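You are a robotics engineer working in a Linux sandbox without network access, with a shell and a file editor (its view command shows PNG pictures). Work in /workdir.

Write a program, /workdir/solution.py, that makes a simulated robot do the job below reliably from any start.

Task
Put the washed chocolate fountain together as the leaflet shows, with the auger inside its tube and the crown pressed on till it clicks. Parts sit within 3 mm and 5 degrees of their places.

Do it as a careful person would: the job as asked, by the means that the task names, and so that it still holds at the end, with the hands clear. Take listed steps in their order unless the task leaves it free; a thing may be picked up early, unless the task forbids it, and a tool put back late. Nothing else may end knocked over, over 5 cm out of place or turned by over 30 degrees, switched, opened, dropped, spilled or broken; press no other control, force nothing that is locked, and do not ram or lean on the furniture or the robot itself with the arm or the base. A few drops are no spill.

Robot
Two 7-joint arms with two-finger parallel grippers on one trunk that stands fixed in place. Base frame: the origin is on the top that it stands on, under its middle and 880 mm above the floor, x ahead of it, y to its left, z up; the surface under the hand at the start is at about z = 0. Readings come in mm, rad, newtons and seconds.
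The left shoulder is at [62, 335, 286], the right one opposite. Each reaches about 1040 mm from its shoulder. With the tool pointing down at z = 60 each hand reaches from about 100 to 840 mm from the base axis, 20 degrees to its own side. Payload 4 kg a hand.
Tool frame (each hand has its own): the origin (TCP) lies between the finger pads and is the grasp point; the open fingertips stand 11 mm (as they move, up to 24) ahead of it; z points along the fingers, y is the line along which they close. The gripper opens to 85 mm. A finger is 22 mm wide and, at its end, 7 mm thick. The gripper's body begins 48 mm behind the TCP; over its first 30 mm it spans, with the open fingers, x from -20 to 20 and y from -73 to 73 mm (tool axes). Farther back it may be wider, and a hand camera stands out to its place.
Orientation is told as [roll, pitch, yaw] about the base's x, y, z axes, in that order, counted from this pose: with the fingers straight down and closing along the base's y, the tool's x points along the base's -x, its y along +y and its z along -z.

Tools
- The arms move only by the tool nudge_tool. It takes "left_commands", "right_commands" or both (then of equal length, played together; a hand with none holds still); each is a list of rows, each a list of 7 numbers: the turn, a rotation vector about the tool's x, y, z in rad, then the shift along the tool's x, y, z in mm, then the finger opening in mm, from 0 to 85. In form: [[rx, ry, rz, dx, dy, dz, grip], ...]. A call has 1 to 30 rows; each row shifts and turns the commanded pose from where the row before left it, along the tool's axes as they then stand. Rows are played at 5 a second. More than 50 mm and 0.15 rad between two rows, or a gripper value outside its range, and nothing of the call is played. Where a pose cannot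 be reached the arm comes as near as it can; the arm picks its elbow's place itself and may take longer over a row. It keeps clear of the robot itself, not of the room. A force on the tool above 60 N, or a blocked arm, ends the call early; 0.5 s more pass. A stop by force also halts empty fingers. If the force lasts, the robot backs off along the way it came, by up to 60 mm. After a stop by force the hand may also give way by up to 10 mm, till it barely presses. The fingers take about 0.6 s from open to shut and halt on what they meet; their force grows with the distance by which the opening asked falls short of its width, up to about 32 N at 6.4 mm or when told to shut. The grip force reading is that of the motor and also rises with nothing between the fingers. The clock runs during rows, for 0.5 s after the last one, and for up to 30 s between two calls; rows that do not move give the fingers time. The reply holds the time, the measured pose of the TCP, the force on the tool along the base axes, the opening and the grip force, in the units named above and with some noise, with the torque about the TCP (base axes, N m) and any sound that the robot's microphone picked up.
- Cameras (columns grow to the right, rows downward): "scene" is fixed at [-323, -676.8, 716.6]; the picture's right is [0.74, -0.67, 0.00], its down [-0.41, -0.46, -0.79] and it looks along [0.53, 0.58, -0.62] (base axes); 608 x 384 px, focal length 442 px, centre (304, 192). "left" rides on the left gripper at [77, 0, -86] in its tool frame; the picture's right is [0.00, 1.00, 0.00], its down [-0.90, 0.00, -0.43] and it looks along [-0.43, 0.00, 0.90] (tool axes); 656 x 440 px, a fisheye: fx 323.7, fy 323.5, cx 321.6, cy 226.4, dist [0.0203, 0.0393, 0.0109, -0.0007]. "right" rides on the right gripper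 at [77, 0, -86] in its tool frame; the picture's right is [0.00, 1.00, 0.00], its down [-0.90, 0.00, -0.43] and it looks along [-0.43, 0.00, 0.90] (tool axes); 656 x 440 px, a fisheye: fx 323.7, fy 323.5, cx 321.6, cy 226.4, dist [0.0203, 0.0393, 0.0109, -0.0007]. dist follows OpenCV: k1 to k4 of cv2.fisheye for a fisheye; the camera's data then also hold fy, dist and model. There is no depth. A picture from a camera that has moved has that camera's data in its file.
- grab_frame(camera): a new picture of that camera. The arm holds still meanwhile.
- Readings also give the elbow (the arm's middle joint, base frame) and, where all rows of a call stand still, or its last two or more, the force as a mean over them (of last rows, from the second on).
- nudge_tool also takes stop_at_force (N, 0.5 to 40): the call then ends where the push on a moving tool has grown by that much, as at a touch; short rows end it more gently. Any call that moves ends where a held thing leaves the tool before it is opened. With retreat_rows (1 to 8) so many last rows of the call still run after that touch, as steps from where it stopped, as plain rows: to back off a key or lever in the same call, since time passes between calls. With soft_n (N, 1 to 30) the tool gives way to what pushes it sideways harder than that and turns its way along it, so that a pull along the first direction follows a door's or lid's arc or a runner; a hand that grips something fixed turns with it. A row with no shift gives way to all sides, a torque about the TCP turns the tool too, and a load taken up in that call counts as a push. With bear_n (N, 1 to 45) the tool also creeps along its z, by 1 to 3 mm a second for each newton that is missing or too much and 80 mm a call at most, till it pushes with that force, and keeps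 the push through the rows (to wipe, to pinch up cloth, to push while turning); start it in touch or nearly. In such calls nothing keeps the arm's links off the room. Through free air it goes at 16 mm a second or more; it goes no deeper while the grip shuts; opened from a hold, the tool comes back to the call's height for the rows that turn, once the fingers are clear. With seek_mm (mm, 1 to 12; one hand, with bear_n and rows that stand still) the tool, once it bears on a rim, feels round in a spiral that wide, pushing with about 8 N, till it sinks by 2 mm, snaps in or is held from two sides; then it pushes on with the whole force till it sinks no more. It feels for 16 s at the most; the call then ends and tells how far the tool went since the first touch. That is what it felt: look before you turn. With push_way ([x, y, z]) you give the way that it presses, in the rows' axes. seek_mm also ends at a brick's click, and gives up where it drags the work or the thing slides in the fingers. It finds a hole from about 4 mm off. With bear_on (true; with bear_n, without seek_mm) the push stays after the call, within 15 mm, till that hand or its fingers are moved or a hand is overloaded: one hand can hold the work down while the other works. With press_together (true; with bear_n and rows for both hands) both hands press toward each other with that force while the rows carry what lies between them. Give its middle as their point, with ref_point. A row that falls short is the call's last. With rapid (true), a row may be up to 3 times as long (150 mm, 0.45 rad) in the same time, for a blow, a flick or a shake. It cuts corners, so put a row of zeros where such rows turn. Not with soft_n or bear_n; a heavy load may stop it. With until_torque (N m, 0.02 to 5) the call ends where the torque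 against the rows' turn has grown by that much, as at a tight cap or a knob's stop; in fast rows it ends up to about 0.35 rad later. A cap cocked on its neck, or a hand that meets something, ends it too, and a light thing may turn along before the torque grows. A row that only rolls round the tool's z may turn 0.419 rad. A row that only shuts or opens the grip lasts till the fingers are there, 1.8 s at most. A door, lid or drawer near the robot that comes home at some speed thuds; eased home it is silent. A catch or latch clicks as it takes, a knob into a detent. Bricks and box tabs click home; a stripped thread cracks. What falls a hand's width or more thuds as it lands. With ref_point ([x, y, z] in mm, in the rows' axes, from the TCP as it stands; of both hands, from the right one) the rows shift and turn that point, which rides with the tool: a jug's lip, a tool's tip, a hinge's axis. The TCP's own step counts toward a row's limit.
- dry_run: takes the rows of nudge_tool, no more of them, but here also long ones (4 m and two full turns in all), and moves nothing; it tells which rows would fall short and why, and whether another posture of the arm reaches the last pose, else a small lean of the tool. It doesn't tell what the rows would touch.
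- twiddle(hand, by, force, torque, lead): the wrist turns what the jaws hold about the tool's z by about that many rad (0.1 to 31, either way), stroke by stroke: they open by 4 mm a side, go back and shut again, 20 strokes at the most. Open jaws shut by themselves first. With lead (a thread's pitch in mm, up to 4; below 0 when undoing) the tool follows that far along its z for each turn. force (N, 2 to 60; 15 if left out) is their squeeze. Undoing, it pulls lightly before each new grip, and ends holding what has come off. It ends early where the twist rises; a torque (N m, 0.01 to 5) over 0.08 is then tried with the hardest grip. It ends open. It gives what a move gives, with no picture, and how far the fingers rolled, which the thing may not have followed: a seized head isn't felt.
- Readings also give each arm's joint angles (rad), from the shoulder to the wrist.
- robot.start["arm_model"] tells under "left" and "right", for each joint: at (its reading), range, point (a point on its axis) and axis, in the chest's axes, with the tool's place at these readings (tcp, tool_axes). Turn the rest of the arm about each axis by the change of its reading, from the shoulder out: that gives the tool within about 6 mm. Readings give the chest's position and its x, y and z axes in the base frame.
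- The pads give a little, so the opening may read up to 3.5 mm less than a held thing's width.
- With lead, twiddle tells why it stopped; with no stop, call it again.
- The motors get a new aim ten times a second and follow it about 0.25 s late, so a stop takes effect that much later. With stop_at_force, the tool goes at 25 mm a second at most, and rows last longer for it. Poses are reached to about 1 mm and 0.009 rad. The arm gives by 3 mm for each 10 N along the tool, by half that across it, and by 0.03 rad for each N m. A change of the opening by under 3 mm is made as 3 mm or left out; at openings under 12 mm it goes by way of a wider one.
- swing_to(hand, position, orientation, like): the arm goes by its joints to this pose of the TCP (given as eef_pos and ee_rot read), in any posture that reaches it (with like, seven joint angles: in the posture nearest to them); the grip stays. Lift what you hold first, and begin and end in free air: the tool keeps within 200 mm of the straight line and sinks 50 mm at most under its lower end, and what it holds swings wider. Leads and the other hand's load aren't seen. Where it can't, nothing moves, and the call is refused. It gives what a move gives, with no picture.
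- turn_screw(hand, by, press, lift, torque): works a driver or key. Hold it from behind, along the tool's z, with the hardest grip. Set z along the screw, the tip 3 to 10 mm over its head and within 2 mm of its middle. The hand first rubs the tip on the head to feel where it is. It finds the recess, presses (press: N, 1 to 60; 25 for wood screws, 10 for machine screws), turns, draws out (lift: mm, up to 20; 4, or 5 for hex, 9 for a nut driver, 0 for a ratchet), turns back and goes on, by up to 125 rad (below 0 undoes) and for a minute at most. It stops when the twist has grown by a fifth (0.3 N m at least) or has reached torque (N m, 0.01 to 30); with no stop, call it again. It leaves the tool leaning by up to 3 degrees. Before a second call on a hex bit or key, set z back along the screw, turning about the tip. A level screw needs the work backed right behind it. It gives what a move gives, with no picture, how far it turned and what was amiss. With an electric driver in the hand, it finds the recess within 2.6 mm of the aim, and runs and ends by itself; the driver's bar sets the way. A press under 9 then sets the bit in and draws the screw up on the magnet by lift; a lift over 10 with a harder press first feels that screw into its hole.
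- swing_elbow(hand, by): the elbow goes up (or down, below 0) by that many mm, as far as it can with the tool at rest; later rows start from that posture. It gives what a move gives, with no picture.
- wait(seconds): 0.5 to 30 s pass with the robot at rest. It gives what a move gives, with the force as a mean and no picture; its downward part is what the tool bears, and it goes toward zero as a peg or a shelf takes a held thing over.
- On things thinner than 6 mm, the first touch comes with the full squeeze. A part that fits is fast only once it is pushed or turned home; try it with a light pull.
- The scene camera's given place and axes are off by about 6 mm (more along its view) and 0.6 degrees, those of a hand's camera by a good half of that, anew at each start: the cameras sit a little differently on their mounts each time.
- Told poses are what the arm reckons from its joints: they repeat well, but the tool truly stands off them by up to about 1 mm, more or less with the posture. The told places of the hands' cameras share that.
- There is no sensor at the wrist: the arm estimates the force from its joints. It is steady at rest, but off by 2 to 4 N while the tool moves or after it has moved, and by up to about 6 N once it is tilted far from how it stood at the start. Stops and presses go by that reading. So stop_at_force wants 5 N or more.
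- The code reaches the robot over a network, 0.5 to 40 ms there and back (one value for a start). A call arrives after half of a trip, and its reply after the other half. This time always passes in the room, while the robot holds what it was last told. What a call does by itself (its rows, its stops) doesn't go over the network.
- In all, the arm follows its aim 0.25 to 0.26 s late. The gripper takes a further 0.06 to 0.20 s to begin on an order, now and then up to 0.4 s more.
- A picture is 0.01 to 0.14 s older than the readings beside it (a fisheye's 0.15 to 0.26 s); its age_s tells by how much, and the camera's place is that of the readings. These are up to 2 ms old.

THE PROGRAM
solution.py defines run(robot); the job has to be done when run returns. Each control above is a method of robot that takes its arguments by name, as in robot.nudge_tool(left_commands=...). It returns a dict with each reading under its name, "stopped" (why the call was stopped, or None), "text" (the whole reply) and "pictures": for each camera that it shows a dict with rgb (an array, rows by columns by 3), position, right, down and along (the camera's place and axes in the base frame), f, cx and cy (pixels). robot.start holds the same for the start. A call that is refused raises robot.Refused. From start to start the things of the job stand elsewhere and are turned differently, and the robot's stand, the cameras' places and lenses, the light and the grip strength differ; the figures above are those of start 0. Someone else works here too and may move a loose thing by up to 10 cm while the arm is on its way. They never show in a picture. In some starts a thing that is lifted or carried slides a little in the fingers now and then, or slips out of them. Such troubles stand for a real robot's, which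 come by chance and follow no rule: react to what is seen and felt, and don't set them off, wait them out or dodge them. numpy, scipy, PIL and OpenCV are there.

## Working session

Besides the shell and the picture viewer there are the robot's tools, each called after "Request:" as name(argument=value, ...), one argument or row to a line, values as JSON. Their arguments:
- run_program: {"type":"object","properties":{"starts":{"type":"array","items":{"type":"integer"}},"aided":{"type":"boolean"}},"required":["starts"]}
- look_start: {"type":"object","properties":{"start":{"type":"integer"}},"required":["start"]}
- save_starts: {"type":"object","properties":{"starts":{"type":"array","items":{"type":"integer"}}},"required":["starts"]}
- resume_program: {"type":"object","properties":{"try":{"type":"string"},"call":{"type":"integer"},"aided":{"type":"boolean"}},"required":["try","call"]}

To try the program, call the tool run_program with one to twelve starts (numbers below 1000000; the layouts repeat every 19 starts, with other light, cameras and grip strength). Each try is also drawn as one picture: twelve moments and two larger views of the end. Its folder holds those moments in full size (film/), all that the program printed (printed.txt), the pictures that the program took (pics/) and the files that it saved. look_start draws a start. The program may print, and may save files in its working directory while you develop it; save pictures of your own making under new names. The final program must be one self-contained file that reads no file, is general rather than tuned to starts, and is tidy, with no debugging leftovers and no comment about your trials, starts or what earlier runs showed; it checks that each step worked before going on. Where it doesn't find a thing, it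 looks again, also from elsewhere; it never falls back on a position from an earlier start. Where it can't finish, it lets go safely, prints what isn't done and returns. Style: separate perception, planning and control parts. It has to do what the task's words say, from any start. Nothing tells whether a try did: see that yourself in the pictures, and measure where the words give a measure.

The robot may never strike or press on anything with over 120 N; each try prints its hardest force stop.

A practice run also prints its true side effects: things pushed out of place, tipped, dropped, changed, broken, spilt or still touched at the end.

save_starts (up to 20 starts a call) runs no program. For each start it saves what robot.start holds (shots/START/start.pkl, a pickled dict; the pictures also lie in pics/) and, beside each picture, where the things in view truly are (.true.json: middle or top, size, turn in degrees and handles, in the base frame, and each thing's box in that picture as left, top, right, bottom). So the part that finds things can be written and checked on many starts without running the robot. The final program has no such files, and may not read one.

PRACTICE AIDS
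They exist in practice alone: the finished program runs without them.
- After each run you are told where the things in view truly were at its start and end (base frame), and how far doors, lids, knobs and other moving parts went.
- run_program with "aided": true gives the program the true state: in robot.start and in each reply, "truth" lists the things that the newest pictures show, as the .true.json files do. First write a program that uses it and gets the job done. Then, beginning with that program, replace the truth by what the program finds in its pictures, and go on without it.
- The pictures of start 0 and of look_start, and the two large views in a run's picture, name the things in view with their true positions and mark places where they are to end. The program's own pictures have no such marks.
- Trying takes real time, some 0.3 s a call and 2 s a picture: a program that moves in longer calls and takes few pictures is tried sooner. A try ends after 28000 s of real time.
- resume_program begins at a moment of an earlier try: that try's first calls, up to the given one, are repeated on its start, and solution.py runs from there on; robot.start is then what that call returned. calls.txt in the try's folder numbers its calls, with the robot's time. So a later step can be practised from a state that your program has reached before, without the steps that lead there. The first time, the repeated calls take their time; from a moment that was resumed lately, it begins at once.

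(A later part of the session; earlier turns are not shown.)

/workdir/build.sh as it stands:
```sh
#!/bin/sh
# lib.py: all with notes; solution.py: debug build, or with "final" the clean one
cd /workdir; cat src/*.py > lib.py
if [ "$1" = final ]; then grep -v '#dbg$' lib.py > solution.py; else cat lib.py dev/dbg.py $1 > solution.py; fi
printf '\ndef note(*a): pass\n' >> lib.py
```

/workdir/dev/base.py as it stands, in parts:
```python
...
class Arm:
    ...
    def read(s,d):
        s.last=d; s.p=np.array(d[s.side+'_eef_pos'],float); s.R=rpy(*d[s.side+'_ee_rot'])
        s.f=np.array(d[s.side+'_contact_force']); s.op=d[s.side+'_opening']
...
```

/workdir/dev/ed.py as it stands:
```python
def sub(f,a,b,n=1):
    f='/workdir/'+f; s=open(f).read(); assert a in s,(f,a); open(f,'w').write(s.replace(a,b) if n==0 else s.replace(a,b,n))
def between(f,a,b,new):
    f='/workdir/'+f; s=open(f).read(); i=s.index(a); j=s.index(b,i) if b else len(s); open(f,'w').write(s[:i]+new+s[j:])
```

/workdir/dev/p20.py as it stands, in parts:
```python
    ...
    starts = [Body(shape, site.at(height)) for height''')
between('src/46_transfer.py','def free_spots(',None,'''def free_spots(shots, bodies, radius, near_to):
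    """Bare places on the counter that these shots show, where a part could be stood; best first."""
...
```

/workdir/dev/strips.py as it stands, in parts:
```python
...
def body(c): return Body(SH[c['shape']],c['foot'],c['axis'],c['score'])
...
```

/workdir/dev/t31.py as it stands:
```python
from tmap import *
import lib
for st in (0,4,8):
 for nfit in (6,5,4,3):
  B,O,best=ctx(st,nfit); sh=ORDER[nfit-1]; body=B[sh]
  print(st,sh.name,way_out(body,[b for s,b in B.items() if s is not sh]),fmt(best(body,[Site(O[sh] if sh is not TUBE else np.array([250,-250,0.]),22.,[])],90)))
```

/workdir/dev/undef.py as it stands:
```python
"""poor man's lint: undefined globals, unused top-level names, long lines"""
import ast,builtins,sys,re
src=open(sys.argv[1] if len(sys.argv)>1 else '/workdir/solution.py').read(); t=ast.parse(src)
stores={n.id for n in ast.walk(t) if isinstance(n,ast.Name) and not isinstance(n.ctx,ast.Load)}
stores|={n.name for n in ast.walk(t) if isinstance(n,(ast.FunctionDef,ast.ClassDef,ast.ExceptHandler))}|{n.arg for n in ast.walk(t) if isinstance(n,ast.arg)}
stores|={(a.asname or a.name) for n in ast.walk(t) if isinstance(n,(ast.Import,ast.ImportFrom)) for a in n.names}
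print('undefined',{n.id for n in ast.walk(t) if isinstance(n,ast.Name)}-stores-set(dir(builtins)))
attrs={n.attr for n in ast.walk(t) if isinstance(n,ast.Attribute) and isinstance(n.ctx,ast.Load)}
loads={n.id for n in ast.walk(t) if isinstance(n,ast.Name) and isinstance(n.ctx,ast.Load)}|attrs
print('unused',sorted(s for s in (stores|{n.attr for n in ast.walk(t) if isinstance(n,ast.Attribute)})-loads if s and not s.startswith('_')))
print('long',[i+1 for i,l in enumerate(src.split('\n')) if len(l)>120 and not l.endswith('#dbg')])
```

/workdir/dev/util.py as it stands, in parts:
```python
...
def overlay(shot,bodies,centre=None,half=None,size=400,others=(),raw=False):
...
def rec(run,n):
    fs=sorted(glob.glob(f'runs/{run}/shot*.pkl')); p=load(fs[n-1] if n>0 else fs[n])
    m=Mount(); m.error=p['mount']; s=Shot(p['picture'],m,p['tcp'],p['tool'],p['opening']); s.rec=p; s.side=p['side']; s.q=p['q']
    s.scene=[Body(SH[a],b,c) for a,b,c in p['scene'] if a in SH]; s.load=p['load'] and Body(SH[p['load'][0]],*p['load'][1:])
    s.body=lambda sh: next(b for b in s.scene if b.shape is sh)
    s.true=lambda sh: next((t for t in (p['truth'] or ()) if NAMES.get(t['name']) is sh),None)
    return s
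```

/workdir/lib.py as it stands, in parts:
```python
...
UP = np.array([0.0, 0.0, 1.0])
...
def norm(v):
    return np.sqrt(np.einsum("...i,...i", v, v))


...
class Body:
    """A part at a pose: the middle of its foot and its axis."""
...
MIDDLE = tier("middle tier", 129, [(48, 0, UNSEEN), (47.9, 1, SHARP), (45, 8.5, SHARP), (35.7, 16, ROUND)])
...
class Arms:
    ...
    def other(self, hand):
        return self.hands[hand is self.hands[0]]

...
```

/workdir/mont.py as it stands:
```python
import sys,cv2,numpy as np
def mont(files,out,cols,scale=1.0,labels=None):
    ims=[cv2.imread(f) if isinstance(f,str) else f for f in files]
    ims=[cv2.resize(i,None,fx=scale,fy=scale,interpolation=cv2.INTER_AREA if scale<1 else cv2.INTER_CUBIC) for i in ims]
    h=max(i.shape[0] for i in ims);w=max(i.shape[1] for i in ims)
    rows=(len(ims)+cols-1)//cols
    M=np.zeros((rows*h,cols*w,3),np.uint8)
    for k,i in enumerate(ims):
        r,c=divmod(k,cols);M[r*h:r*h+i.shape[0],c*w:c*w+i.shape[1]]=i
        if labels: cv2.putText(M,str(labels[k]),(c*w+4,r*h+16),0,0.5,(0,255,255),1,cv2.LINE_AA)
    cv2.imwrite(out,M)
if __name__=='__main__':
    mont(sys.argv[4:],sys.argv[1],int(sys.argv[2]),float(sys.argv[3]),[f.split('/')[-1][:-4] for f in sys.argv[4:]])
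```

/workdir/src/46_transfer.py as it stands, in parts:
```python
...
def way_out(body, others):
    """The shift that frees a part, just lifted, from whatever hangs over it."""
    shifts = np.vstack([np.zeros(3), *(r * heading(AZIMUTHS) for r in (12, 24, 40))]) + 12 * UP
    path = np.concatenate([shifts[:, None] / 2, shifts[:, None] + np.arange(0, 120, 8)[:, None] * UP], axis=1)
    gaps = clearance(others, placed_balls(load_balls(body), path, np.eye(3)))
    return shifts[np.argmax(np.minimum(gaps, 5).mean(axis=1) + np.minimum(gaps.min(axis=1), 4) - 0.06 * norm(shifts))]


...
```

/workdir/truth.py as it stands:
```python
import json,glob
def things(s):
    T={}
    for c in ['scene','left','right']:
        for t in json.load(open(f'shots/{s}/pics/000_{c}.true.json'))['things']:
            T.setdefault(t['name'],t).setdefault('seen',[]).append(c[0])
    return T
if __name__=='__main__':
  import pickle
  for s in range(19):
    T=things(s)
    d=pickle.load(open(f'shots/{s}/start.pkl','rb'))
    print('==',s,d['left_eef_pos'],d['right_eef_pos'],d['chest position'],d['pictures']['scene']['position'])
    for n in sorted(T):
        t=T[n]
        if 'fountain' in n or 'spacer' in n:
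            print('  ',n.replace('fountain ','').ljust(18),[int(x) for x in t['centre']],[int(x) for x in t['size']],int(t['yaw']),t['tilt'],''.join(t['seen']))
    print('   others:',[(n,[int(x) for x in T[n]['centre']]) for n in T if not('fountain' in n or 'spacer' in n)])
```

```bash
cd /workdir; export OMP_NUM_THREADS=1; (cd dev; cat > p30.py <<'E'
from ed import *
sub('src/46_transfer.py','''    """The shift that frees a part, just lifted, from whatever hangs over it."""
''','''    """The shift that frees a part, just lifted, from whatever hangs over it; straight up, if it is stacked."""
    if any(max(body.tilt, other.tilt) < 0.7 and norm((body.middle - other.middle)[:2]) < 20 for other in others):
        return 12 * UP
''')
E
python3 p30.py); ./build.sh; python3 dev/t31.py
```

```text
0 middle tier [ 0.  0. 12.] l4.3/0.6/9.5 r3.0/0.6/9.5
0 large tier [ 0.  0. 12.] l5.6/0.85/9.5 r4.4/0.85/9.5
0 spacer collar [ 0.  0. 12.] l4.7/0.85/11 r4.1/0.85/11
0 tube [ 0.  0. 12.] l2.4/0.4/36 r2.4/0.4/36
4 middle tier [ 0.  0. 12.] l3.1/0.6/9.5 r2.1/0.6/9.5
4 large tier [ 0.  0. 12.] l4.6/0.85/9.5 r3.6/0.85/9.5
4 spacer collar [ 0.  0. 12.] l4.8/0.85/11 r3.8/0.85/11
4 tube [ 0.  0. 12.] l2.5/0.4/36 r2.5/0.4/36
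8 middle tier [ 0.  0. 12.] l4.4/0.6/9.5 r2.9/0.6/9.5
8 large tier [ 0.  0. 12.] l5.5/0.85/9.5 r4.4/0.85/9.5
8 spacer collar [ 0.  0. 12.] l4.9/0.85/11 r4.3/0.85/11
8 tube [ 0.  0. 12.] l2.5/0.4/36 r2.6/0.4/36
```

```bash
cd /workdir; ./build.sh final; python3 -c "import ast;ast.parse(open('solution.py').read())"; grep -c . solution.py; grep -n "note(\|traceback" solution.py | head; python3 dev/undef.py 2>&1 | tail
```

```text
1842
undefined set()
unused ['run']
long []
```

Request:
run_program(
  starts=[57,58,59,60,61,62,63,64],
)

```text
start 57: the program ran to its end; ended at 491 s after 306 calls; force stops 0; side effects: none; picture: runs/026_start57/film.png
truly, at the start (base frame, mm): fountain motor base middle [290.0, 26.0, 40.0], turned -8.0 degrees; fountain bowl middle [300.0, -199.0, 16.0], turned -119.0 degrees; fountain auger middle [324.0, -397.0, 76.0], turned -84.0 degrees; fountain tube middle [202.0, -475.0, 16.0], turned -66.0 degrees; spacer collar middle [264.0, 431.0, 18.0], turned -95.0 degrees; large fountain tier middle [397.0, 379.0, 23.0], turned -90.0 degrees; middle fountain tier middle [397.0, 191.0, 23.0], turned 177.0 degrees; small fountain tier middle [249.0, 311.0, 23.0], turned 143.0 degrees; fountain crown middle [289.0, 200.0, 20.0], turned -90.0 degrees; coffee cup middle [518.0, -48.0, 33.0], turned -148.0 degrees; fountain tier board middle [355.0, 304.0, 4.0], turned -90.0 degrees; cutlery pot middle [625.0, -40.0, 65.0], turned -90.0 degrees; soup bowl middle [575.0, -195.0, 28.0], turned 64.0 degrees; chocolate fountain leaflet middle [580.0, 300.0, 133.0], turned -90.0 degrees; fountain peg board middle [368.0, -392.0, 14.0], turned -84.0 degrees
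truly, at the end (base frame, mm): fountain motor base middle [290.0, 26.0, 40.0], turned -8.0 degrees; fountain bowl middle [290.0, 27.0, 71.0], turned -32.0 degrees; fountain auger middle [290.0, 27.0, 127.0], turned -75.0 degrees; fountain tube middle [289.0, 27.0, 130.0], turned -120.0 degrees; large fountain tier middle [290.0, 26.0, 114.0], turned -165.0 degrees; middle fountain tier middle [290.0, 27.0, 144.0], turned 155.0 degrees; small fountain tier middle [290.0, 26.0, 174.0], turned 75.0 degrees; fountain crown middle [289.0, 27.0, 203.0], turned -136.0 degrees; hardness meter middle [247.0, -673.0, 9.0], turned -93.0 degrees; hardness meter power button middle [243.0, -754.0, 22.0], slid to -0.0 (shut 0.0, open 4.0); probe thermometer middle [327.0, -673.0, 9.0], turned -86.0 degrees; probe thermometer power button middle [332.0, -754.0, 22.0], slid to -0.0 (shut 0.0, open 4.0); beaker middle [450.0, -560.0, 55.0], turned -90.0 degrees; highball glass middle [480.0, -690.0, 73.0], turned -90.0 degrees; fountain peg board middle [368.0, -392.0, 14.0], turned -84.0 degrees; spray bottle trigger middle [632.0, -595.0, 225.0], turned to -0.0 degrees (shut 0.0, open 20.0)
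truly, parts that move: spoon drawer slides from 0 (shut) to 368 (open) mm: 0 at the start, 0 to 0 on the way, 0 at the end; probe thermometer power button slides from 0 (shut) to 4 (open) mm: -0 at the start, -0 to -0 on the way, -0 at the end; spray bottle trigger turns from 0 (shut) to 20 (open) degrees: -0 at the start, -0 to -0 on the way, -0 at the end; hardness meter power button slides from 0 (shut) to 4 (open) mm: -0 at the start, -0 to -0 on the way, -0 at the end; fork drawer slides from 0 (shut) to 368 (open) mm: 0 at the start, 0 to 0 on the way, 0 at the end; test kit drawer slides from 0 (shut) to 368 (open) mm: 0 at the start, 0 to 0 on the way, 0 at the end
The fountain is put together.

start 58: the program ran to its end; ended at 482 s after 283 calls; force stops 0; side effects: none; picture: runs/026_start58/film.png
truly, at the start (base frame, mm): fountain motor base middle [272.0, 42.0, 40.0], turned -91.0 degrees; fountain bowl middle [251.0, -194.0, 16.0], turned 90.0 degrees; fountain auger middle [293.0, -438.0, 76.0], turned -97.0 degrees; fountain tube middle [426.0, -321.0, 71.0], turned 88.0 degrees; spacer collar middle [323.0, 447.0, 15.0], turned -56.0 degrees; large fountain tier middle [404.0, 331.0, 23.0], turned 174.0 degrees; middle fountain tier middle [400.0, 205.0, 23.0], turned -90.0 degrees; small fountain tier middle [280.0, 290.0, 23.0], turned -90.0 degrees; fountain crown middle [292.0, 164.0, 20.0], turned -46.0 degrees; fountain peg board middle [338.0, -443.0, 14.0], turned -97.0 degrees; beaker middle [450.0, -560.0, 55.0], turned -90.0 degrees; fountain tier board middle [345.0, 290.0, 4.0], turned -90.0 degrees; small shallow steel pan middle [560.0, -400.0, 33.0], turned -90.0 degrees; spray bottle middle [620.0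, -560.0, 135.0], turned 110.0 degrees; highball glass middle [480.0, -690.0, 73.0], turned -90.0 degrees; chocolate fountain leaflet middle [580.0, 300.0, 133.0], turned -90.0 degrees
truly, at the end (base frame, mm): fountain motor base middle [272.0, 42.0, 40.0], turned -91.0 degrees; fountain bowl middle [272.0, 42.0, 71.0], turned -166.0 degrees; fountain auger middle [272.0, 42.0, 127.0], turned -82.0 degrees; fountain tube middle [273.0, 43.0, 130.0], turned 165.0 degrees; spacer collar middle [273.0, 43.0, 89.0], turned -131.0 degrees; large fountain tier middle [273.0, 43.0, 114.0], turned 150.0 degrees; middle fountain tier middle [273.0, 42.0, 144.0], turned -104.0 degrees; small fountain tier middle [273.0, 43.0, 174.0], turned 179.0 degrees; fountain crown middle [273.0, 43.0, 203.0], turned -47.0 degrees; hardness meter middle [247.0, -673.0, 9.0], turned -93.0 degrees; hardness meter power button middle [243.0, -754.0, 22.0], slid to -0.0 (shut 0.0, open 4.0); probe thermometer middle [327.0, -673.0, 9.0], turned -86.0 degrees; probe thermometer power button middle [332.0, -754.0, 22.0], slid to -0.0 (shut 0.0, open 4.0); beaker middle [450.0, -560.0, 55.0], turned -90.0 degrees; fountain peg board middle [338.0, -443.0, 14.0], turned -97.0 degrees; highball glass middle [480.0, -690.0, 73.0], turned -90.0 degrees
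truly, parts that move: hardness meter power button slides from 0 (shut) to 4 (open) mm: -0 at the start, -0 to -0 on the way, -0 at the end; probe thermometer power button slides from 0 (shut) to 4 (open) mm: -0 at the start, -0 to -0 on the way, -0 at the end; spray bottle trigger turns from 0 (shut) to 20 (open) degrees: -0 at the start, -0 to -0 on the way, -0 at the end; fork drawer slides from 0 (shut) to 368 (open) mm: 0 at the start, 0 to 0 on the way, 0 at the end; spoon drawer slides from 0 (shut) to 368 (open) mm: 0 at the start, 0 to 0 on the way, 0 at the end
The fountain is put together.

start 59: the program ran to its end; ended at 462 s after 284 calls; force stops 0; side effects: none; picture: runs/026_start59/film.png
truly, at the start (base frame, mm): fountain motor base middle [338.0, 13.0, 40.0], turned 168.0 degrees; fountain bowl middle [324.0, -183.0, 16.0], turned 12.0 degrees; fountain auger middle [242.0, -410.0, 76.0], turned -92.0 degrees; fountain tube middle [265.0, -317.0, 71.0], turned -1.0 degrees; spacer collar middle [251.0, 420.0, 18.0], turned -54.0 degrees; large fountain tier middle [383.0, 363.0, 23.0], turned -90.0 degrees; middle fountain tier middle [394.0, 203.0, 23.0], turned -90.0 degrees; small fountain tier middle [275.0, 289.0, 23.0], turned -90.0 degrees; fountain crown middle [301.0, 161.0, 20.0], turned 112.0 degrees; beaker middle [450.0, -560.0, 55.0], turned -90.0 degrees; fountain peg board middle [287.0, -412.0, 14.0], turned -92.0 degrees; small shallow steel pan middle [560.0, -400.0, 33.0], turned -90.0 degrees; spray bottle middle [620.0, -560.0, 135.0], turned 110.0 degrees; highball glass middle [480.0, -690.0, 73.0], turned -90.0 degrees; chocolate fountain leaflet middle [579.0, 289.0, 133.0], turned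 -91.0 degrees; probe thermometer middle [327.0, -673.0, 9.0], turned -86.0 degrees
truly, at the end (base frame, mm): fountain motor base middle [338.0, 13.0, 40.0], turned 168.0 degrees; fountain bowl middle [339.0, 14.0, 71.0], turned 34.0 degrees; fountain auger middle [339.0, 13.0, 127.0], turned -85.0 degrees; fountain tube middle [338.0, 14.0, 130.0], turned 64.0 degrees; large fountain tier middle [338.0, 15.0, 114.0], turned -169.0 degrees; middle fountain tier middle [338.0, 15.0, 144.0], turned -146.0 degrees; small fountain tier middle [339.0, 14.0, 174.0], turned -156.0 degrees; fountain crown middle [338.0, 14.0, 203.0], turned 104.0 degrees; hardness meter middle [247.0, -673.0, 9.0], turned -93.0 degrees; hardness meter power button middle [243.0, -754.0, 22.0], slid to -0.0 (shut 0.0, open 4.0); probe thermometer middle [327.0, -673.0, 9.0], turned -86.0 degrees; probe thermometer power button middle [332.0, -754.0, 22.0], slid to -0.0 (shut 0.0, open 4.0); beaker middle [450.0, -560.0, 55.0], turned -90.0 degrees; fountain peg board middle [287.0, -412.0, 14.0], turned -92.0 degrees; highball glass middle [480.0, -690.0, 73.0], turned -90.0 degrees; spray bottle trigger middle [633.0, -594.0, 225.0], turned to -0.0 degrees (shut 0.0, open 20.0)
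truly, parts that move: hardness meter power button slides from 0 (shut) to 4 (open) mm: -0 at the start, -0 to -0 on the way, -0 at the end; probe thermometer power button slides from 0 (shut) to 4 (open) mm: -0 at the start, -0 to -0 on the way, -0 at the end; spray bottle trigger turns from 0 (shut) to 20 (open) degrees: -0 at the start, -0 to -0 on the way, -0 at the end; spoon drawer slides from 0 (shut) to 368 (open) mm: 0 at the start, 0 to 0 on the way, 0 at the end; fork drawer slides from 0 (shut) to 368 (open) mm: 0 at the start, 0 to 0 on the way, 0 at the end
The fountain is put together.

start 60: the program ran to its end; ended at 533 s after 312 calls; force stops 0; side effects: none; picture: runs/026_start60/film.png
truly, at the start (base frame, mm): fountain motor base middle [346.0, 51.0, 40.0], turned -85.0 degrees; fountain bowl middle [259.0, -187.0, 16.0], turned 131.0 degrees; fountain auger middle [316.0, -424.0, 76.0], turned -91.0 degrees; fountain tube middle [285.0, -342.0, 71.0], turned 109.0 degrees; spacer collar middle [269.0, 420.0, 18.0], turned -92.0 degrees; large fountain tier middle [385.0, 381.0, 23.0], turned -92.0 degrees; middle fountain tier middle [392.0, 221.0, 23.0], turned -92.0 degrees; small fountain tier middle [252.0, 320.0, 23.0], turned 134.0 degrees; fountain crown middle [254.0, 216.0, 20.0], turned 99.0 degrees; fountain peg board middle [361.0, -425.0, 14.0], turned -91.0 degrees; beaker middle [450.0, -560.0, 55.0], turned -90.0 degrees; small shallow steel pan middle [560.0, -400.0, 33.0], turned -90.0 degrees; fountain tier board middle [340.0, 307.0, 4.0], turned -92.0 degrees; spray bottle middle [620.0, -560.0, 135.0], turned 110.0 degrees; highball glass middle [480.0, -690.0, 73.0], turned -90.0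 degrees; chocolate fountain leaflet middle [580.0, 300.0, 133.0], turned -90.0 degrees
truly, at the end (base frame, mm): fountain motor base middle [346.0, 51.0, 40.0], turned -85.0 degrees; fountain bowl middle [347.0, 52.0, 71.0], turned -151.0 degrees; fountain auger middle [346.0, 51.0, 127.0], turned -115.0 degrees; fountain tube middle [347.0, 51.0, 130.0], turned 167.0 degrees; large fountain tier middle [346.0, 51.0, 114.0], turned -140.0 degrees; middle fountain tier middle [346.0, 52.0, 144.0], turned -116.0 degrees; small fountain tier middle [347.0, 51.0, 174.0], turned 45.0 degrees; fountain crown middle [347.0, 51.0, 203.0], turned 35.0 degrees; hardness meter middle [247.0, -673.0, 9.0], turned -93.0 degrees; hardness meter power button middle [243.0, -754.0, 22.0], slid to -0.0 (shut 0.0, open 4.0); probe thermometer middle [327.0, -673.0, 9.0], turned -86.0 degrees; probe thermometer power button middle [332.0, -754.0, 22.0], slid to -0.0 (shut 0.0, open 4.0); beaker middle [450.0, -560.0, 55.0], turned -90.0 degrees; highball glass middle [480.0, -690.0, 73.0], turned -90.0 degrees; fountain peg board middle [361.0, -425.0, 14.0], turned -91.0 degrees; spray bottle trigger middle [633.0, -594.0, 225.0], turned to -0.0 degrees (shut 0.0, open 20.0)
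truly, parts that move: hardness meter power button slides from 0 (shut) to 4 (open) mm: -0 at the start, -0 to -0 on the way, -0 at the end; probe thermometer power button slides from 0 (shut) to 4 (open) mm: -0 at the start, -0 to -0 on the way, -0 at the end; spray bottle trigger turns from 0 (shut) to 20 (open) degrees: -0 at the start, -0 to -0 on the way, -0 at the end; spoon drawer slides from 0 (shut) to 368 (open) mm: 0 at the start, 0 to 0 on the way, 0 at the end; fork drawer slides from 0 (shut) to 368 (open) mm: 0 at the start, 0 to 0 on the way, 0 at the end
Trouble: the large tier slipped out of the right hand
The fountain is put together.

start 61: the program ran to its end; ended at 504 s after 298 calls; force stops 0; side effects: none; picture: runs/026_start61/film.png
truly, at the start (base frame, mm): fountain motor base middle [294.0, 76.0, 40.0], turned 170.0 degrees; fountain bowl middle [205.0, -153.0, 16.0], turned 40.0 degrees; fountain auger middle [247.0, -350.0, 76.0], turned -107.0 degrees; fountain tube middle [276.0, -518.0, 16.0], turned 161.0 degrees; spacer collar middle [228.0, 490.0, 17.0], turned -107.0 degrees; large fountain tier middle [337.0, 415.0, 23.0], turned -90.0 degrees; middle fountain tier middle [329.0, 293.0, 23.0], turned -4.0 degrees; small fountain tier middle [180.0, 343.0, 22.0], turned -124.0 degrees; fountain crown middle [193.0, 226.0, 20.0], turned -164.0 degrees; beaker middle [400.0, -510.0, 55.0], turned -90.0 degrees; highball glass middle [430.0, -640.0, 73.0], turned -90.0 degrees; probe thermometer middle [284.0, -624.0, 9.0], turned -94.0 degrees; probe thermometer power button middle [278.0, -705.0, 22.0], slid to -0.0 (shut 0.0, open 4.0); hardness meter middle [202.0, -625.0, 9.0], turned -89.0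 degrees; hardness meter power button middle [203.0, -707.0, 22.0], slid to -0.0 (shut 0.0, open 4.0); fountain peg board middle [290.0, -363.0, 14.0], turned -107.0 degrees
truly, at the end (base frame, mm): fountain motor base middle [294.0, 76.0, 40.0], turned 170.0 degrees; fountain bowl middle [294.0, 77.0, 71.0], turned -119.0 degrees; fountain auger middle [294.0, 76.0, 127.0], turned 15.0 degrees; fountain tube middle [294.0, 77.0, 130.0], turned -47.0 degrees; large fountain tier middle [293.0, 77.0, 114.0], turned -150.0 degrees; middle fountain tier middle [294.0, 77.0, 144.0], turned -71.0 degrees; small fountain tier middle [294.0, 78.0, 174.0], turned 131.0 degrees; fountain crown middle [294.0, 77.0, 203.0], turned 156.0 degrees; hardness meter power button middle [203.0, -707.0, 22.0], slid to -0.0 (shut 0.0, open 4.0); hardness meter middle [202.0, -625.0, 9.0], turned -89.0 degrees; probe thermometer power button middle [278.0, -705.0, 22.0], slid to -0.0 (shut 0.0, open 4.0); probe thermometer middle [284.0, -624.0, 9.0], turned -94.0 degrees; highball glass middle [430.0, -640.0, 73.0], turned -90.0 degrees; beaker middle [400.0, -510.0, 55.0], turned -90.0 degrees; fountain peg board middle [290.0, -363.0, 14.0], turned -107.0 degrees; wiping cloth middle [231.0, -871.0, 1.0], its own corners [[166.0, -756.0, 1.0], [162.0, -976.0, 2.0], [174.0, -982.0, 3.0], [170.0, -762.0, 3.0]], 53% lying open
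truly, parts that move: probe thermometer power button slides from 0 (shut) to 4 (open) mm: -0 at the start, -0 to -0 on the way, -0 at the end; hardness meter power button slides from 0 (shut) to 4 (open) mm: -0 at the start, -0 to -0 on the way, -0 at the end; spray bottle trigger turns from 0 (shut) to 20 (open) degrees: -0 at the start, -0 to -0 on the way, -0 at the end; spoon drawer slides from 0 (shut) to 368 (open) mm: 0 at the start, 0 to 0 on the way, 0 at the end; fork drawer slides from 0 (shut) to 368 (open) mm: 0 at the start, 0 to 0 on the way, 0 at the end
The fountain is put together.

start 62: the program ran to its end; ended at 489 s after 294 calls; force stops 0; side effects: none; picture: runs/026_start62/film.png
truly, at the start (base frame, mm): fountain motor base middle [278.0, -69.0, 40.0], turned -112.0 degrees; fountain bowl middle [207.0, -269.0, 16.0], turned -90.0 degrees; fountain auger middle [207.0, -481.0, 76.0], turned -95.0 degrees; fountain tube middle [354.0, -387.0, 71.0], turned 139.0 degrees; spacer collar middle [179.0, 394.0, 15.0], turned -117.0 degrees; large fountain tier middle [335.0, 320.0, 23.0], turned -93.0 degrees; middle fountain tier middle [325.0, 187.0, 23.0], turned 90.0 degrees; small fountain tier middle [224.0, 251.0, 23.0], turned -93.0 degrees; fountain crown middle [211.0, 174.0, 20.0], turned 5.0 degrees; beaker middle [400.0, -610.0, 55.0], turned -90.0 degrees; fountain peg board middle [252.0, -485.0, 14.0], turned -95.0 degrees; chocolate fountain leaflet middle [530.0, 250.0, 133.0], turned -90.0 degrees; highball glass middle [430.0, -740.0, 73.0], turned -90.0 degrees; probe thermometer middle [277.0, -723.0, 9.0], turned -86.0 degrees; hardness meter middle [197.0, -723.0, 9.0], turned -93.0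 degrees; probe thermometer power button middle [282.0, -804.0, 22.0], slid to -0.0 (shut 0.0, open 4.0)
truly, at the end (base frame, mm): fountain motor base middle [278.0, -69.0, 40.0], turned -112.0 degrees; fountain bowl middle [278.0, -70.0, 71.0], turned -57.0 degrees; fountain auger middle [278.0, -70.0, 127.0], turned -116.0 degrees; fountain tube middle [277.0, -71.0, 130.0], turned 126.0 degrees; large fountain tier middle [278.0, -71.0, 114.0], turned 160.0 degrees; middle fountain tier middle [278.0, -71.0, 144.0], turned 26.0 degrees; small fountain tier middle [278.0, -71.0, 174.0], turned 139.0 degrees; fountain crown middle [278.0, -71.0, 203.0], turned -92.0 degrees; beaker middle [400.0, -610.0, 55.0], turned -90.0 degrees; fountain peg board middle [252.0, -485.0, 14.0], turned -95.0 degrees; hardness meter middle [197.0, -723.0, 9.0], turned -93.0 degrees; probe thermometer middle [277.0, -723.0, 9.0], turned -86.0 degrees; hardness meter power button middle [193.0, -804.0, 22.0], slid to -0.0 (shut 0.0, open 4.0); probe thermometer power button middle [282.0, -804.0, 22.0], slid to -0.0 (shut 0.0, open 4.0); highball glass middle [430.0, -740.0, 73.0], turned -90.0 degrees; spray bottle middle [570.0, -610.0, 135.0], turned 110.0 degrees
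truly, parts that move: probe thermometer power button slides from 0 (shut) to 4 (open) mm: -0 at the start, -0 to -0 on the way, -0 at the end; hardness meter power button slides from 0 (shut) to 4 (open) mm: -0 at the start, -0 to -0 on the way, -0 at the end; spray bottle trigger turns from 0 (shut) to 20 (open) degrees: -0 at the start, -0 to -0 on the way, -0 at the end; spoon drawer slides from 0 (shut) to 368 (open) mm: 0 at the start, 0 to 0 on the way, 0 at the end; fork drawer slides from 0 (shut) to 368 (open) mm: 0 at the start, 0 to 0 on the way, 0 at the end
Trouble: the bowl slipped out of the left hand
The fountain is put together.

start 63: the program ran to its end; ended at 406 s after 254 calls; force stops 0; side effects: none; picture: runs/026_start63/film.png
truly, at the start (base frame, mm): fountain motor base middle [269.0, 70.0, 40.0], turned -70.0 degrees; fountain bowl middle [250.0, -122.0, 16.0], turned 2.0 degrees; fountain auger middle [261.0, -392.0, 76.0], turned -89.0 degrees; fountain tube middle [361.0, -280.0, 71.0], turned 10.0 degrees; spacer collar middle [226.0, 462.0, 18.0], turned 87.0 degrees; large fountain tier middle [342.0, 418.0, 23.0], turned -88.0 degrees; middle fountain tier middle [359.0, 258.0, 23.0], turned -88.0 degrees; small fountain tier middle [207.0, 352.0, 23.0], turned -93.0 degrees; fountain crown middle [267.0, 223.0, 20.0], turned -12.0 degrees; beaker middle [400.0, -510.0, 55.0], turned -90.0 degrees; highball glass middle [430.0, -640.0, 73.0], turned -90.0 degrees; probe thermometer middle [277.0, -623.0, 9.0], turned -86.0 degrees; probe thermometer power button middle [282.0, -704.0, 22.0], slid to -0.0 (shut 0.0, open 4.0); hardness meter middle [197.0, -623.0, 9.0], turned -93.0 degrees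; hardness meter power button middle [193.0, -704.0, 22.0], slid to -0.0 (shut 0.0, open 4.0); fountain peg board middle [306.0, -391.0, 14.0], turned -89.0 degrees
truly, at the end (base frame, mm): fountain motor base middle [269.0, 70.0, 40.0], turned -70.0 degrees; fountain bowl middle [269.0, 71.0, 71.0], turned 91.0 degrees; fountain auger middle [269.0, 70.0, 127.0], turned 18.0 degrees; fountain tube middle [269.0, 71.0, 130.0], turned 76.0 degrees; large fountain tier middle [270.0, 71.0, 114.0], turned -160.0 degrees; middle fountain tier middle [269.0, 70.0, 144.0], turned -106.0 degrees; small fountain tier middle [269.0, 70.0, 174.0], turned 137.0 degrees; fountain crown middle [269.0, 71.0, 203.0], turned -107.0 degrees; hardness meter power button middle [193.0, -704.0, 22.0], slid to -0.0 (shut 0.0, open 4.0); hardness meter middle [197.0, -623.0, 9.0], turned -93.0 degrees; probe thermometer power button middle [282.0, -704.0, 22.0], slid to -0.0 (shut 0.0, open 4.0); probe thermometer middle [277.0, -623.0, 9.0], turned -86.0 degrees; highball glass middle [430.0, -640.0, 73.0], turned -90.0 degrees; beaker middle [400.0, -510.0, 55.0], turned -90.0 degrees; fountain peg board middle [306.0, -391.0, 14.0], turned -89.0 degrees; wiping cloth middle [231.0, -871.0, 1.0], its own corners [[166.0, -756.0, 1.0], [162.0, -976.0, 2.0], [174.0, -982.0, 3.0], [170.0, -762.0, 3.0]], 53% lying open
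truly, parts that move: probe thermometer power button slides from 0 (shut) to 4 (open) mm: -0 at the start, -0 to -0 on the way, -0 at the end; hardness meter power button slides from 0 (shut) to 4 (open) mm: -0 at the start, -0 to -0 on the way, -0 at the end; spray bottle trigger turns from 0 (shut) to 20 (open) degrees: -0 at the start, -0 to -0 on the way, -0 at the end; spoon drawer slides from 0 (shut) to 368 (open) mm: 0 at the start, 0 to 0 on the way, 0 at the end; fork drawer slides from 0 (shut) to 368 (open) mm: 0 at the start, 0 to 0 on the way, 0 at the end
The fountain is put together.

start 64: the program ran to its end; ended at 573 s after 324 calls; force stops 0; side effects: none; picture: runs/026_start64/film.png
truly, at the start (base frame, mm): fountain motor base middle [291.0, 51.0, 40.0], turned 22.0 degrees; fountain bowl middle [227.0, -175.0, 16.0], turned -173.0 degrees; fountain auger middle [274.0, -371.0, 76.0], turned -92.0 degrees; fountain tube middle [307.0, -512.0, 17.0], turned 0.0 degrees; spacer collar middle [196.0, 486.0, 18.0], turned -97.0 degrees; large fountain tier middle [353.0, 411.0, 23.0], turned -5.0 degrees; middle fountain tier middle [329.0, 269.0, 23.0], turned -97.0 degrees; small fountain tier middle [220.0, 368.0, 23.0], turned -97.0 degrees; fountain crown middle [185.0, 268.0, 20.0], turned -26.0 degrees; beaker middle [400.0, -510.0, 55.0], turned -90.0 degrees; highball glass middle [430.0, -640.0, 73.0], turned -90.0 degrees; probe thermometer middle [273.0, -623.0, 9.0], turned -81.0 degrees; probe thermometer power button middle [285.0, -703.0, 22.0], slid to -0.0 (shut 0.0, open 4.0); hardness meter middle [197.0, -623.0, 9.0], turned -93.0 degrees; chocolate fountain leaflet middle [532.0, 370.0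, 133.0], turned -90.0 degrees; hardness meter power button middle [193.0, -704.0, 22.0], slid to -0.0 (shut 0.0, open 4.0)
truly, at the end (base frame, mm): fountain motor base middle [291.0, 51.0, 40.0], turned 22.0 degrees; fountain bowl middle [291.0, 51.0, 71.0], turned -86.0 degrees; fountain auger middle [291.0, 51.0, 127.0], turned 28.0 degrees; fountain tube middle [291.0, 51.0, 130.0], turned -47.0 degrees; large fountain tier middle [291.0, 50.0, 114.0], turned -73.0 degrees; middle fountain tier middle [291.0, 51.0, 144.0], turned -169.0 degrees; small fountain tier middle [292.0, 51.0, 174.0], turned 133.0 degrees; hardness meter power button middle [193.0, -704.0, 22.0], slid to -0.0 (shut 0.0, open 4.0); hardness meter middle [197.0, -623.0, 9.0], turned -93.0 degrees; probe thermometer power button middle [285.0, -703.0, 22.0], slid to -0.0 (shut 0.0, open 4.0); probe thermometer middle [273.0, -623.0, 9.0], turned -81.0 degrees; highball glass middle [430.0, -640.0, 73.0], turned -90.0 degrees; beaker middle [400.0, -510.0, 55.0], turned -90.0 degrees; spray bottle trigger middle [583.0, -544.0, 225.0], turned to -0.0 degrees (shut 0.0, open 20.0); fountain tier board middle [285.0, 360.0, 4.0], turned -97.0 degrees; fountain peg board middle [319.0, -372.0, 14.0], turned -92.0 degrees
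truly, parts that move: probe thermometer power button slides from 0 (shut) to 4 (open) mm: -0 at the start, -0 to -0 on the way, -0 at the end; hardness meter power button slides from 0 (shut) to 4 (open) mm: -0 at the start, -0 to -0 on the way, -0 at the end; spray bottle trigger turns from 0 (shut) to 20 (open) degrees: -0 at the start, -0 to -0 on the way, -0 at the end; spoon drawer slides from 0 (shut) to 368 (open) mm: 0 at the start, 0 to 0 on the way, 0 at the end; fork drawer slides from 0 (shut) to 368 (open) mm: 0 at the start, 0 to 0 on the way, 0 at the end
Trouble: the auger slipped out of the left hand
The fountain is put together.
```

View /workdir/runs/026_start64/film.png

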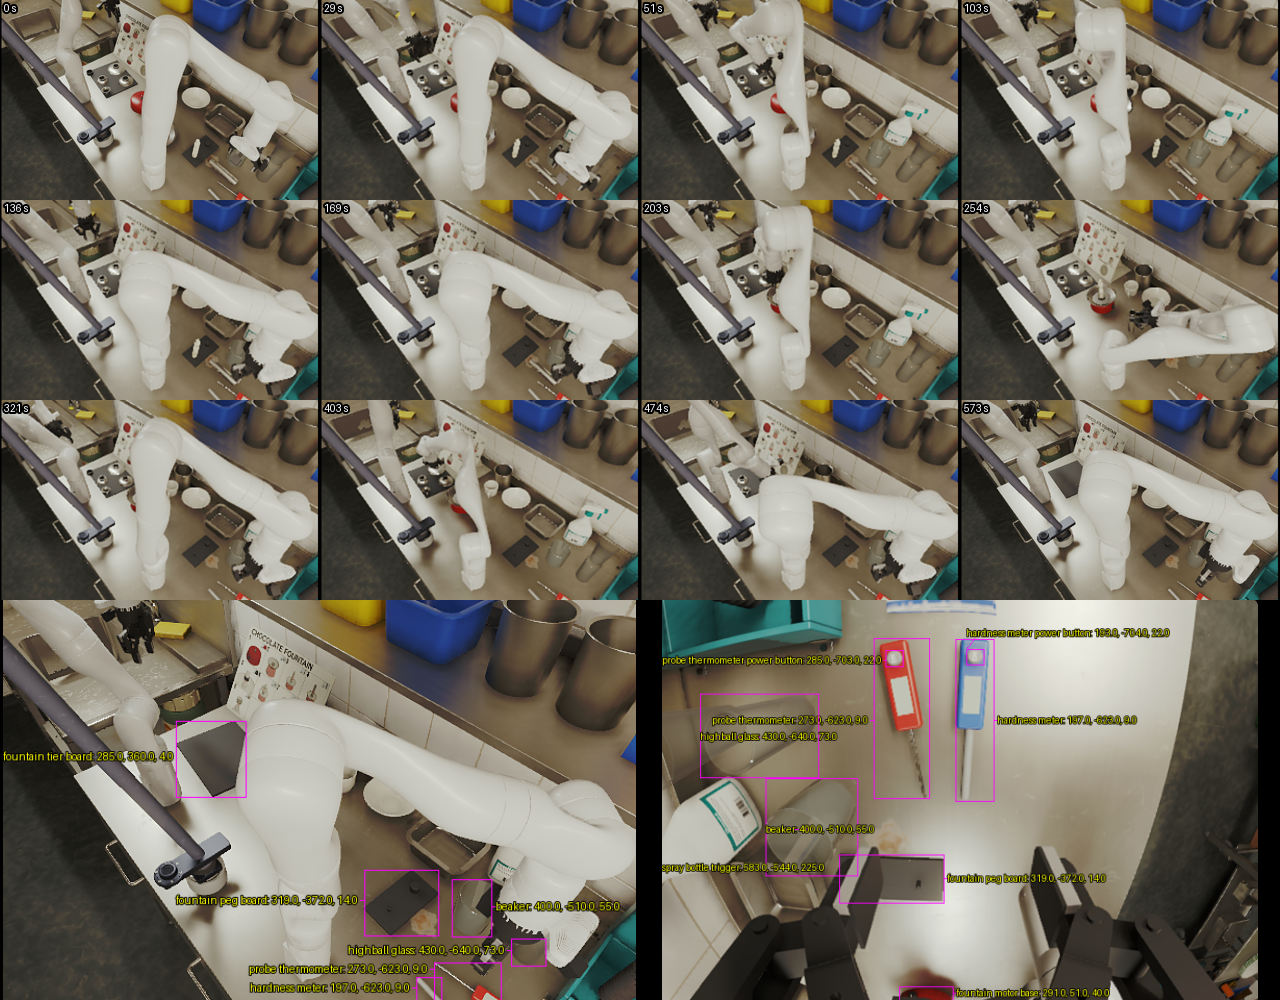

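```bash
cd /workdir; cp solution.py dev/solution_026.py; ls runs/026_start64/pics | tail -6; cat runs/026_start64/printed.txt
```

```text
346_right.json
346_right.png
349_right.json
349_right.png
360_right.json
360_right.png
Trouble: the auger slipped out of the left hand
The fountain is put together.
```

View /workdir/runs/026_start64/pics/360_right.png

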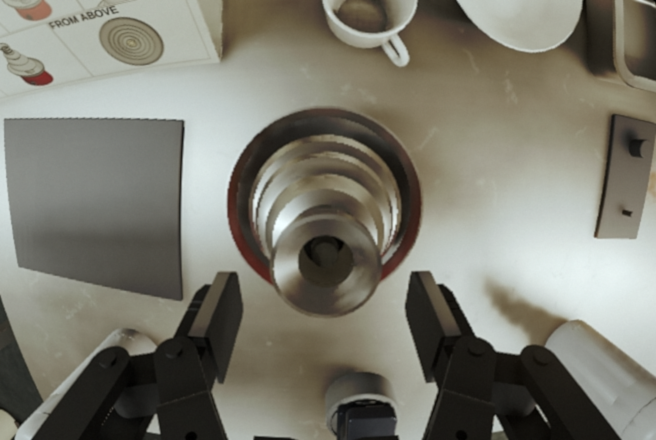

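```bash
cd /workdir; cat src/20_camera.py; cat dev/fakes.py dev/plan.py
```

```text
# ======================================================================================
# Perception: pictures and the fitting of outlines
# ======================================================================================

class Mount:
    """How a hand's camera truly sits, against its told place: shift and turn in its own axes."""

    SPREAD = np.array([3.0, 3.0, 6.0, 0.006, 0.006, 0.006])

    def __init__(self):
        self.error = np.zeros(6)


class Shot:
    """One picture of a hand's camera, with the pose and opening of that hand."""

    def __init__(self, picture, mount, tcp, axes, opening):
        self.picture, self.mount, self.tcp, self.axes = picture, mount, tcp, axes
        self.told_axes = np.column_stack([picture[k] for k in ("right", "down", "along")])
        self.told_eye = np.asarray(picture["position"], float)
        self.rgb = cv2.GaussianBlur(np.asarray(picture["rgb"], np.float32), (0, 0), 0.7)
        self.grad_u = cv2.Scharr(self.rgb, -1, 1, 0, scale=1 / 32)
        self.grad_v = cv2.Scharr(self.rgb, -1, 0, 1, scale=1 / 32)
        grain = np.percentile(np.sqrt(np.mean(self.grad_u ** 2 + self.grad_v ** 2, axis=2)), 30)
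        self.faint = 1.1 * grain + 0.012 * cv2.GaussianBlur(self.rgb.mean(axis=2), (0, 0), 2.0)
        self.free = self._free_of_fingers(opening)
        self.carried = []                            # what the hand held, and so hid
        self.ground = np.median(self.rgb[self.free], axis=0) + 1     # the counter's colour, near enough

    @property
    def frame(self):
        return self.told_axes @ cv2.Rodrigues(self.mount.error[3:])[0]

    @property
    def eye(self):
        return self.told_eye + self.told_axes @ self.mount.error[:3]

    def project(self, points):
        """Pixels of points in the base frame, through the fisheye lens."""
        p = (points - self.eye.astype(points.dtype)) @ self.frame.astype(points.dtype)
        r = np.maximum(np.hypot(p[..., 0], p[..., 1]), 1e-6)
        theta = np.arctan2(r, p[..., 2])
        square = np.minimum(theta * theta, 2.5)
        k1, k2, k3, k4 = map(float, self.picture["dist"])
        scale = theta * (1 + square * (k1 + square * (k2 + square * (k3 + square * k4)))) / r
        return np.stack([self.picture["cx"] + self.picture["f"] * p[..., 0] * scale,
                         self.picture["cy"] + self.picture["fy"] * p[..., 1] * scale], axis=-1)

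    def _free_of_fingers(self, opening):
        free = np.zeros(self.rgb.shape[:2], np.uint8)
        free[3:-3, 3:-3] = 1
        half, tip = opening / 2, fingertip(opening)
        blocks = [((-12, 12), (half - 1, half + 9), (tip - 40, tip + 1)),
                  ((-11, 11), (half, half + 15), (tip - 40, tip - 12)),
                  ((-19, 19), (half - 3, half + 30), (tip - 62, tip - 38)),
                  ((-19, 19), (half + 10, half / 2 + 56), (-70, tip - 52)),
                  ((-20, 20), (0, 73), (-75, -51))]
        for (xs, ys, zs), sign in itertools.product(blocks, (1, -1)):
            corners = np.array(list(itertools.product(xs, np.linspace(*ys, 4) * sign, zs)), float)
            pixels = self.project(self.tcp + corners @ self.axes.T)
            cv2.fillConvexPoly(free, cv2.convexHull(np.round(pixels).astype(np.int32)), 0)
        return cv2.erode(free, np.ones((5, 5), np.uint8)).astype(bool)

    def index(self, pixels):
        rows, columns = self.free.shape
        return (np.clip(pixels[..., 1] + 0.5, 0, rows - 1).astype(np.int32),
                np.clip(pixels[..., 0] + 0.5, 0, columns - 1).astype(np.int32))

    def shows(self, points):
        return self.free[self.index(self.project(points))]

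    def sees(self, points, others):
        """Which of these points of one thing show, past the hand, its load and the other things."""
        seen = self.shows(points)
        for other in [*others, *self.carried]:
            if seen.any() and norm(np.cross(other.middle - self.eye, unit(points.mean(axis=0) - self.eye))) < 190:
                seen &= ~other.shape.hides(other.local(points), other.local(self.eye))
        return seen

    def edges_across(self, pixels, normals, reach):
        """Offsets along each normal, and the strength (0 to 1) of the edge that peaks at each."""
        steps = np.arange(-reach - 0.5, reach + 0.6, 0.5)
        where = (pixels[:, None] + steps[:, None] * normals[:, None]).astype(np.float32)
        g_u, g_v, faint = (cv2.remap(image, where, None, cv2.INTER_CUBIC)
                           for image in (self.grad_u, self.grad_v, self.faint))
        n_u, n_v = normals[:, 0, None, None], normals[:, 1, None, None]
        across = np.sqrt(np.mean((g_u * n_u + g_v * n_v) ** 2, axis=2))
        along = np.sqrt(np.mean((g_v * n_u - g_u * n_v) ** 2, axis=2))
        left, mid, right = across[:, :-2], across[:, 1:-1], across[:, 2:]
        peak = (mid >= left) & (mid > right)
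        offset = steps[1:-1] + 0.25 * (right - left) / np.maximum(2 * mid - left - right, 1e-6) * peak
        contrast = (mid / np.maximum(faint[:, 1:-1], 0.1)) ** 2
        aligned = 1 / (1 + (along[:, 1:-1] / (0.4 * mid + 1e-6)) ** 4)
        return offset, peak * aligned * contrast / (contrast + 3.0)


class Sighting:
    """The edge points of one body that one picture should show."""

    def __init__(self, body, shot, others=()):
        self.shot = shot
        range_ = norm(body.middle - shot.eye)
        points, tangents = body.shape.edges(body.local(shot.eye), range_ / 110)
        seen = shot.sees(body.foot + points @ basis(body.axis).T, others)
        self.points, self.tangents = points[seen], tangents[seen]

    def match(self, body, shift, blur):
        """For each point: its place, how its pixel crosses the edge as it moves, miss, weight."""
        frame = basis(body.axis)
        world = body.foot + self.points @ frame.T - shift
        pixels = self.shot.project(world)
        slope = np.stack([self.shot.project(world + 0.1 * e) - pixels for e in np.eye(3)], axis=-1) / 0.1
        along = unit(apply(slope, self.tangents @ frame.T))
        normals = along[:, ::-1] * [1, -1]
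        offset, strength = self.shot.edges_across(pixels, normals, np.ceil(2.5 * blur))
        pull = strength * np.exp(-0.5 * (offset / blur) ** 2)
        total = pull.sum(axis=1)
        miss = (pull * offset).sum(axis=1) / np.maximum(total, 1e-6)
        return world, apply(transposed(slope), normals), miss, pull.max(axis=1)


def near(body, sideways, upward, tilt):
    """A prior that holds a body near its present pose, with these standard deviations."""
    spread = np.array([sideways, sideways, upward])
    return lambda b: np.r_[(b.middle - body.middle) / spread, (b.axis - body.axis) / tilt]


def nudged(body, step):
    """The body shifted by step[:3] and turned about its middle by step[3:]."""
    axis = unit(body.axis + basis(body.axis)[:, :2] @ step[3:5])
    return replace(body, foot=body.middle + step[:3] - axis * body.shape.height / 2, axis=axis)


FINE = (1.6, 1.3, 1.0, 1.0, 0.8, 0.8)
COARSE = (4.0, 3.5, 3.0, 2.5, 2.0) + FINE


def fit(bodies, priors, shots, blurs=COARSE, others=(), calibrate=False):
    """Fit the bodies' outlines to the edges in the shots; with calibrate, the cameras' mounts too.

    Each shot but the last may stand off its told place a little, as the arm's readings do.
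    Returns the bodies, each with the share of its edges that were found as its score.
    """
    bodies = list(bodies)
    mounts = list({id(s.mount): s.mount for s in shots}.values()) if calibrate else []
    first_shot = 5 * len(bodies)
    first_mount = first_shot + 3 * len(shots)
    size = first_mount + 6 * len(mounts)
    shifts = np.zeros((len(shots), 3))
    play = np.repeat([0.5] * (len(shots) - 1) + [0.5 if calibrate else 0.01], 3)
    for round_, blur in enumerate(blurs):
        if round_ % 4 == 0:
            sightings = [(i, j, Sighting(body, shot, [*others, *bodies[:i], *bodies[i + 1:]]))
                         for i, body in enumerate(bodies) for j, shot in enumerate(shots)
                         if angle_between(unit(body.middle - shot.eye), shot.frame[:, 2]) < 1.2]
            sightings = [entry for entry in sightings if len(entry[2].points) >= 8]
        normal, gradient = np.zeros((size, size)), np.zeros(size)
        found, expected = np.zeros(len(bodies)), np.zeros(len(bodies))

        def add(columns, jacobian, miss, weight):
            weighted = jacobian.T * weight
            normal[np.ix_(columns, columns)] += weighted @ jacobian
            gradient[columns] += weighted @ miss

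        for i, j, sighting in sightings:
            body, shot = bodies[i], shots[j]
            world, slope, miss, weight = sighting.match(body, shifts[j], blur)
            lever = np.cross(world - body.middle, slope)
            blocks = [slope, lever @ np.cross(body.axis, basis(body.axis)[:, :2].T).T, -slope]
            columns = [*range(5 * i, 5 * i + 5), *range(first_shot + 3 * j, first_shot + 3 * j + 3)]
            if calibrate:
                blocks += [-slope @ shot.frame, -np.cross(world - shot.eye, slope) @ shot.frame]
                k = first_mount + 6 * mounts.index(shot.mount)
                columns += range(k, k + 6)
            add(columns, np.hstack(blocks), miss, weight * min(1, 40 / len(weight)) / (1.0 + blur ** 2))
            found[i] += weight.sum()
            expected[i] += len(weight)
        for i, (body, prior) in enumerate(zip(bodies, priors)):
            value = prior(body)
            jacobian = np.column_stack([prior(nudged(body, 1e-4 * e)) - value for e in np.eye(5)]) / 1e-4
            add(list(range(5 * i, 5 * i + 5)), jacobian, -value, 1.0)
        add(list(range(first_shot, first_mount)), np.eye(len(play)), -shifts.ravel(), play ** -2)
        for k, mount in enumerate(mounts):
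            add(list(range(first_mount + 6 * k, first_mount + 6 * k + 6)), np.eye(6), -mount.error,
                Mount.SPREAD ** -2)
        step = np.linalg.solve(normal + 1e-6 * np.eye(size), gradient)
        bodies = [replace(nudged(body, step[5 * i:5 * i + 5]), score=found[i] / (expected[i] + 12))
                  for i, body in enumerate(bodies)]
        shifts += step[first_shot:first_mount].reshape(-1, 3)
        for k, mount in enumerate(mounts):
            mount.error = mount.error + step[first_mount + 6 * k:first_mount + 6 * k + 6]
    return bodies


# dev only: made troubles, by start number
import os, re
_ST=int((re.findall(r'start(\d+)',os.getcwd()) or [-1])[-1]); note('cwd',os.getcwd(),_ST)
exec(open('/workdir/dev/plan.py').read())
_M=dict(_PLAN.get(_ST,{})); Job.MOST_STEPS=20
_press=Hand.press
def _fpress(self,force):
    if _M.pop('weak',0): note('FAKE no press'); return
    _press(self,force)
Hand.press=_fpress
_lower0=Job.lower
def _flower(self,hand,site):
    if _M.get('weak') and hand.load.shape is CROWN:
        hand.move(carrying_pose(hand.load, site.at(site.entry + 14), hand.tool), length=25.0); self.scout.see_load(hand)
        hand.ease_down(*carrying_pose(hand.load, site.at(site.entry - 2), hand.tool)); return
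    _lower0(self,hand,site)
Job.lower=_flower
_carry=Job.carry
def _fcarry(self,hand):
    sh=hand.load.shape
    d=_M.get('shift',{}).pop(sh,None)
    if d: note('FAKE shift',d); self.scene.stack[:]=[b.shifted(np.array(d,float)) for b in self.scene.stack]
    _carry(self,hand)
    d=_M.get('drop',{}).pop(sh,None)
    if d:
        hand.shift(np.array(d,float)); note('DROP',sh.name,'from',hand.carried.middle)
        for w in (sh.width+20.,0.): hand._read(hand.robot.nudge_tool(**{hand.side+'_commands':[[0.]*6+[min(w,85.)]]*3}))
        raise Trouble(f"the {sh.name} slipped (made)")
Job.carry=_fcarry
_catch=Scout.catch_up
def _fcatch(self):
    _catch(self)
    if _M.pop('flip',0): self.scene.loose[TUBE]=self.scene.loose[TUBE].flipped(); note('FAKE flip')
Scout.catch_up=_fcatch
_PLAN={36:dict(drop={COLLAR:(-30,40,0)},weak=1), 38:dict(flip=1), 43:dict(drop={TUBE:(-40,-90,0)}), 44:dict(drop={AUGER:(-20,-40,0),MIDDLE:(-60,60,0)})}
```

```bash
cd /workdir; export OMP_NUM_THREADS=1; cat > dev/t32.py <<'E'
from util import *
ims=[]
for n in (59,60,61,62,63,64,67,69):
    s=rec('025_start44',n); t=s.true(MIDDLE); c=np.array(t['centre'],float)
    b=Body(MIDDLE,c+15*UP,-UP)
    ims.append(overlay(s,[b],c,65,330,raw=n not in (61,63)))
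cv2.imwrite('v/a.png',np.vstack([np.hstack(ims[:4]),np.hstack(ims[4:])]))
E
python3 dev/t32.py
```

```text
(no output)
```

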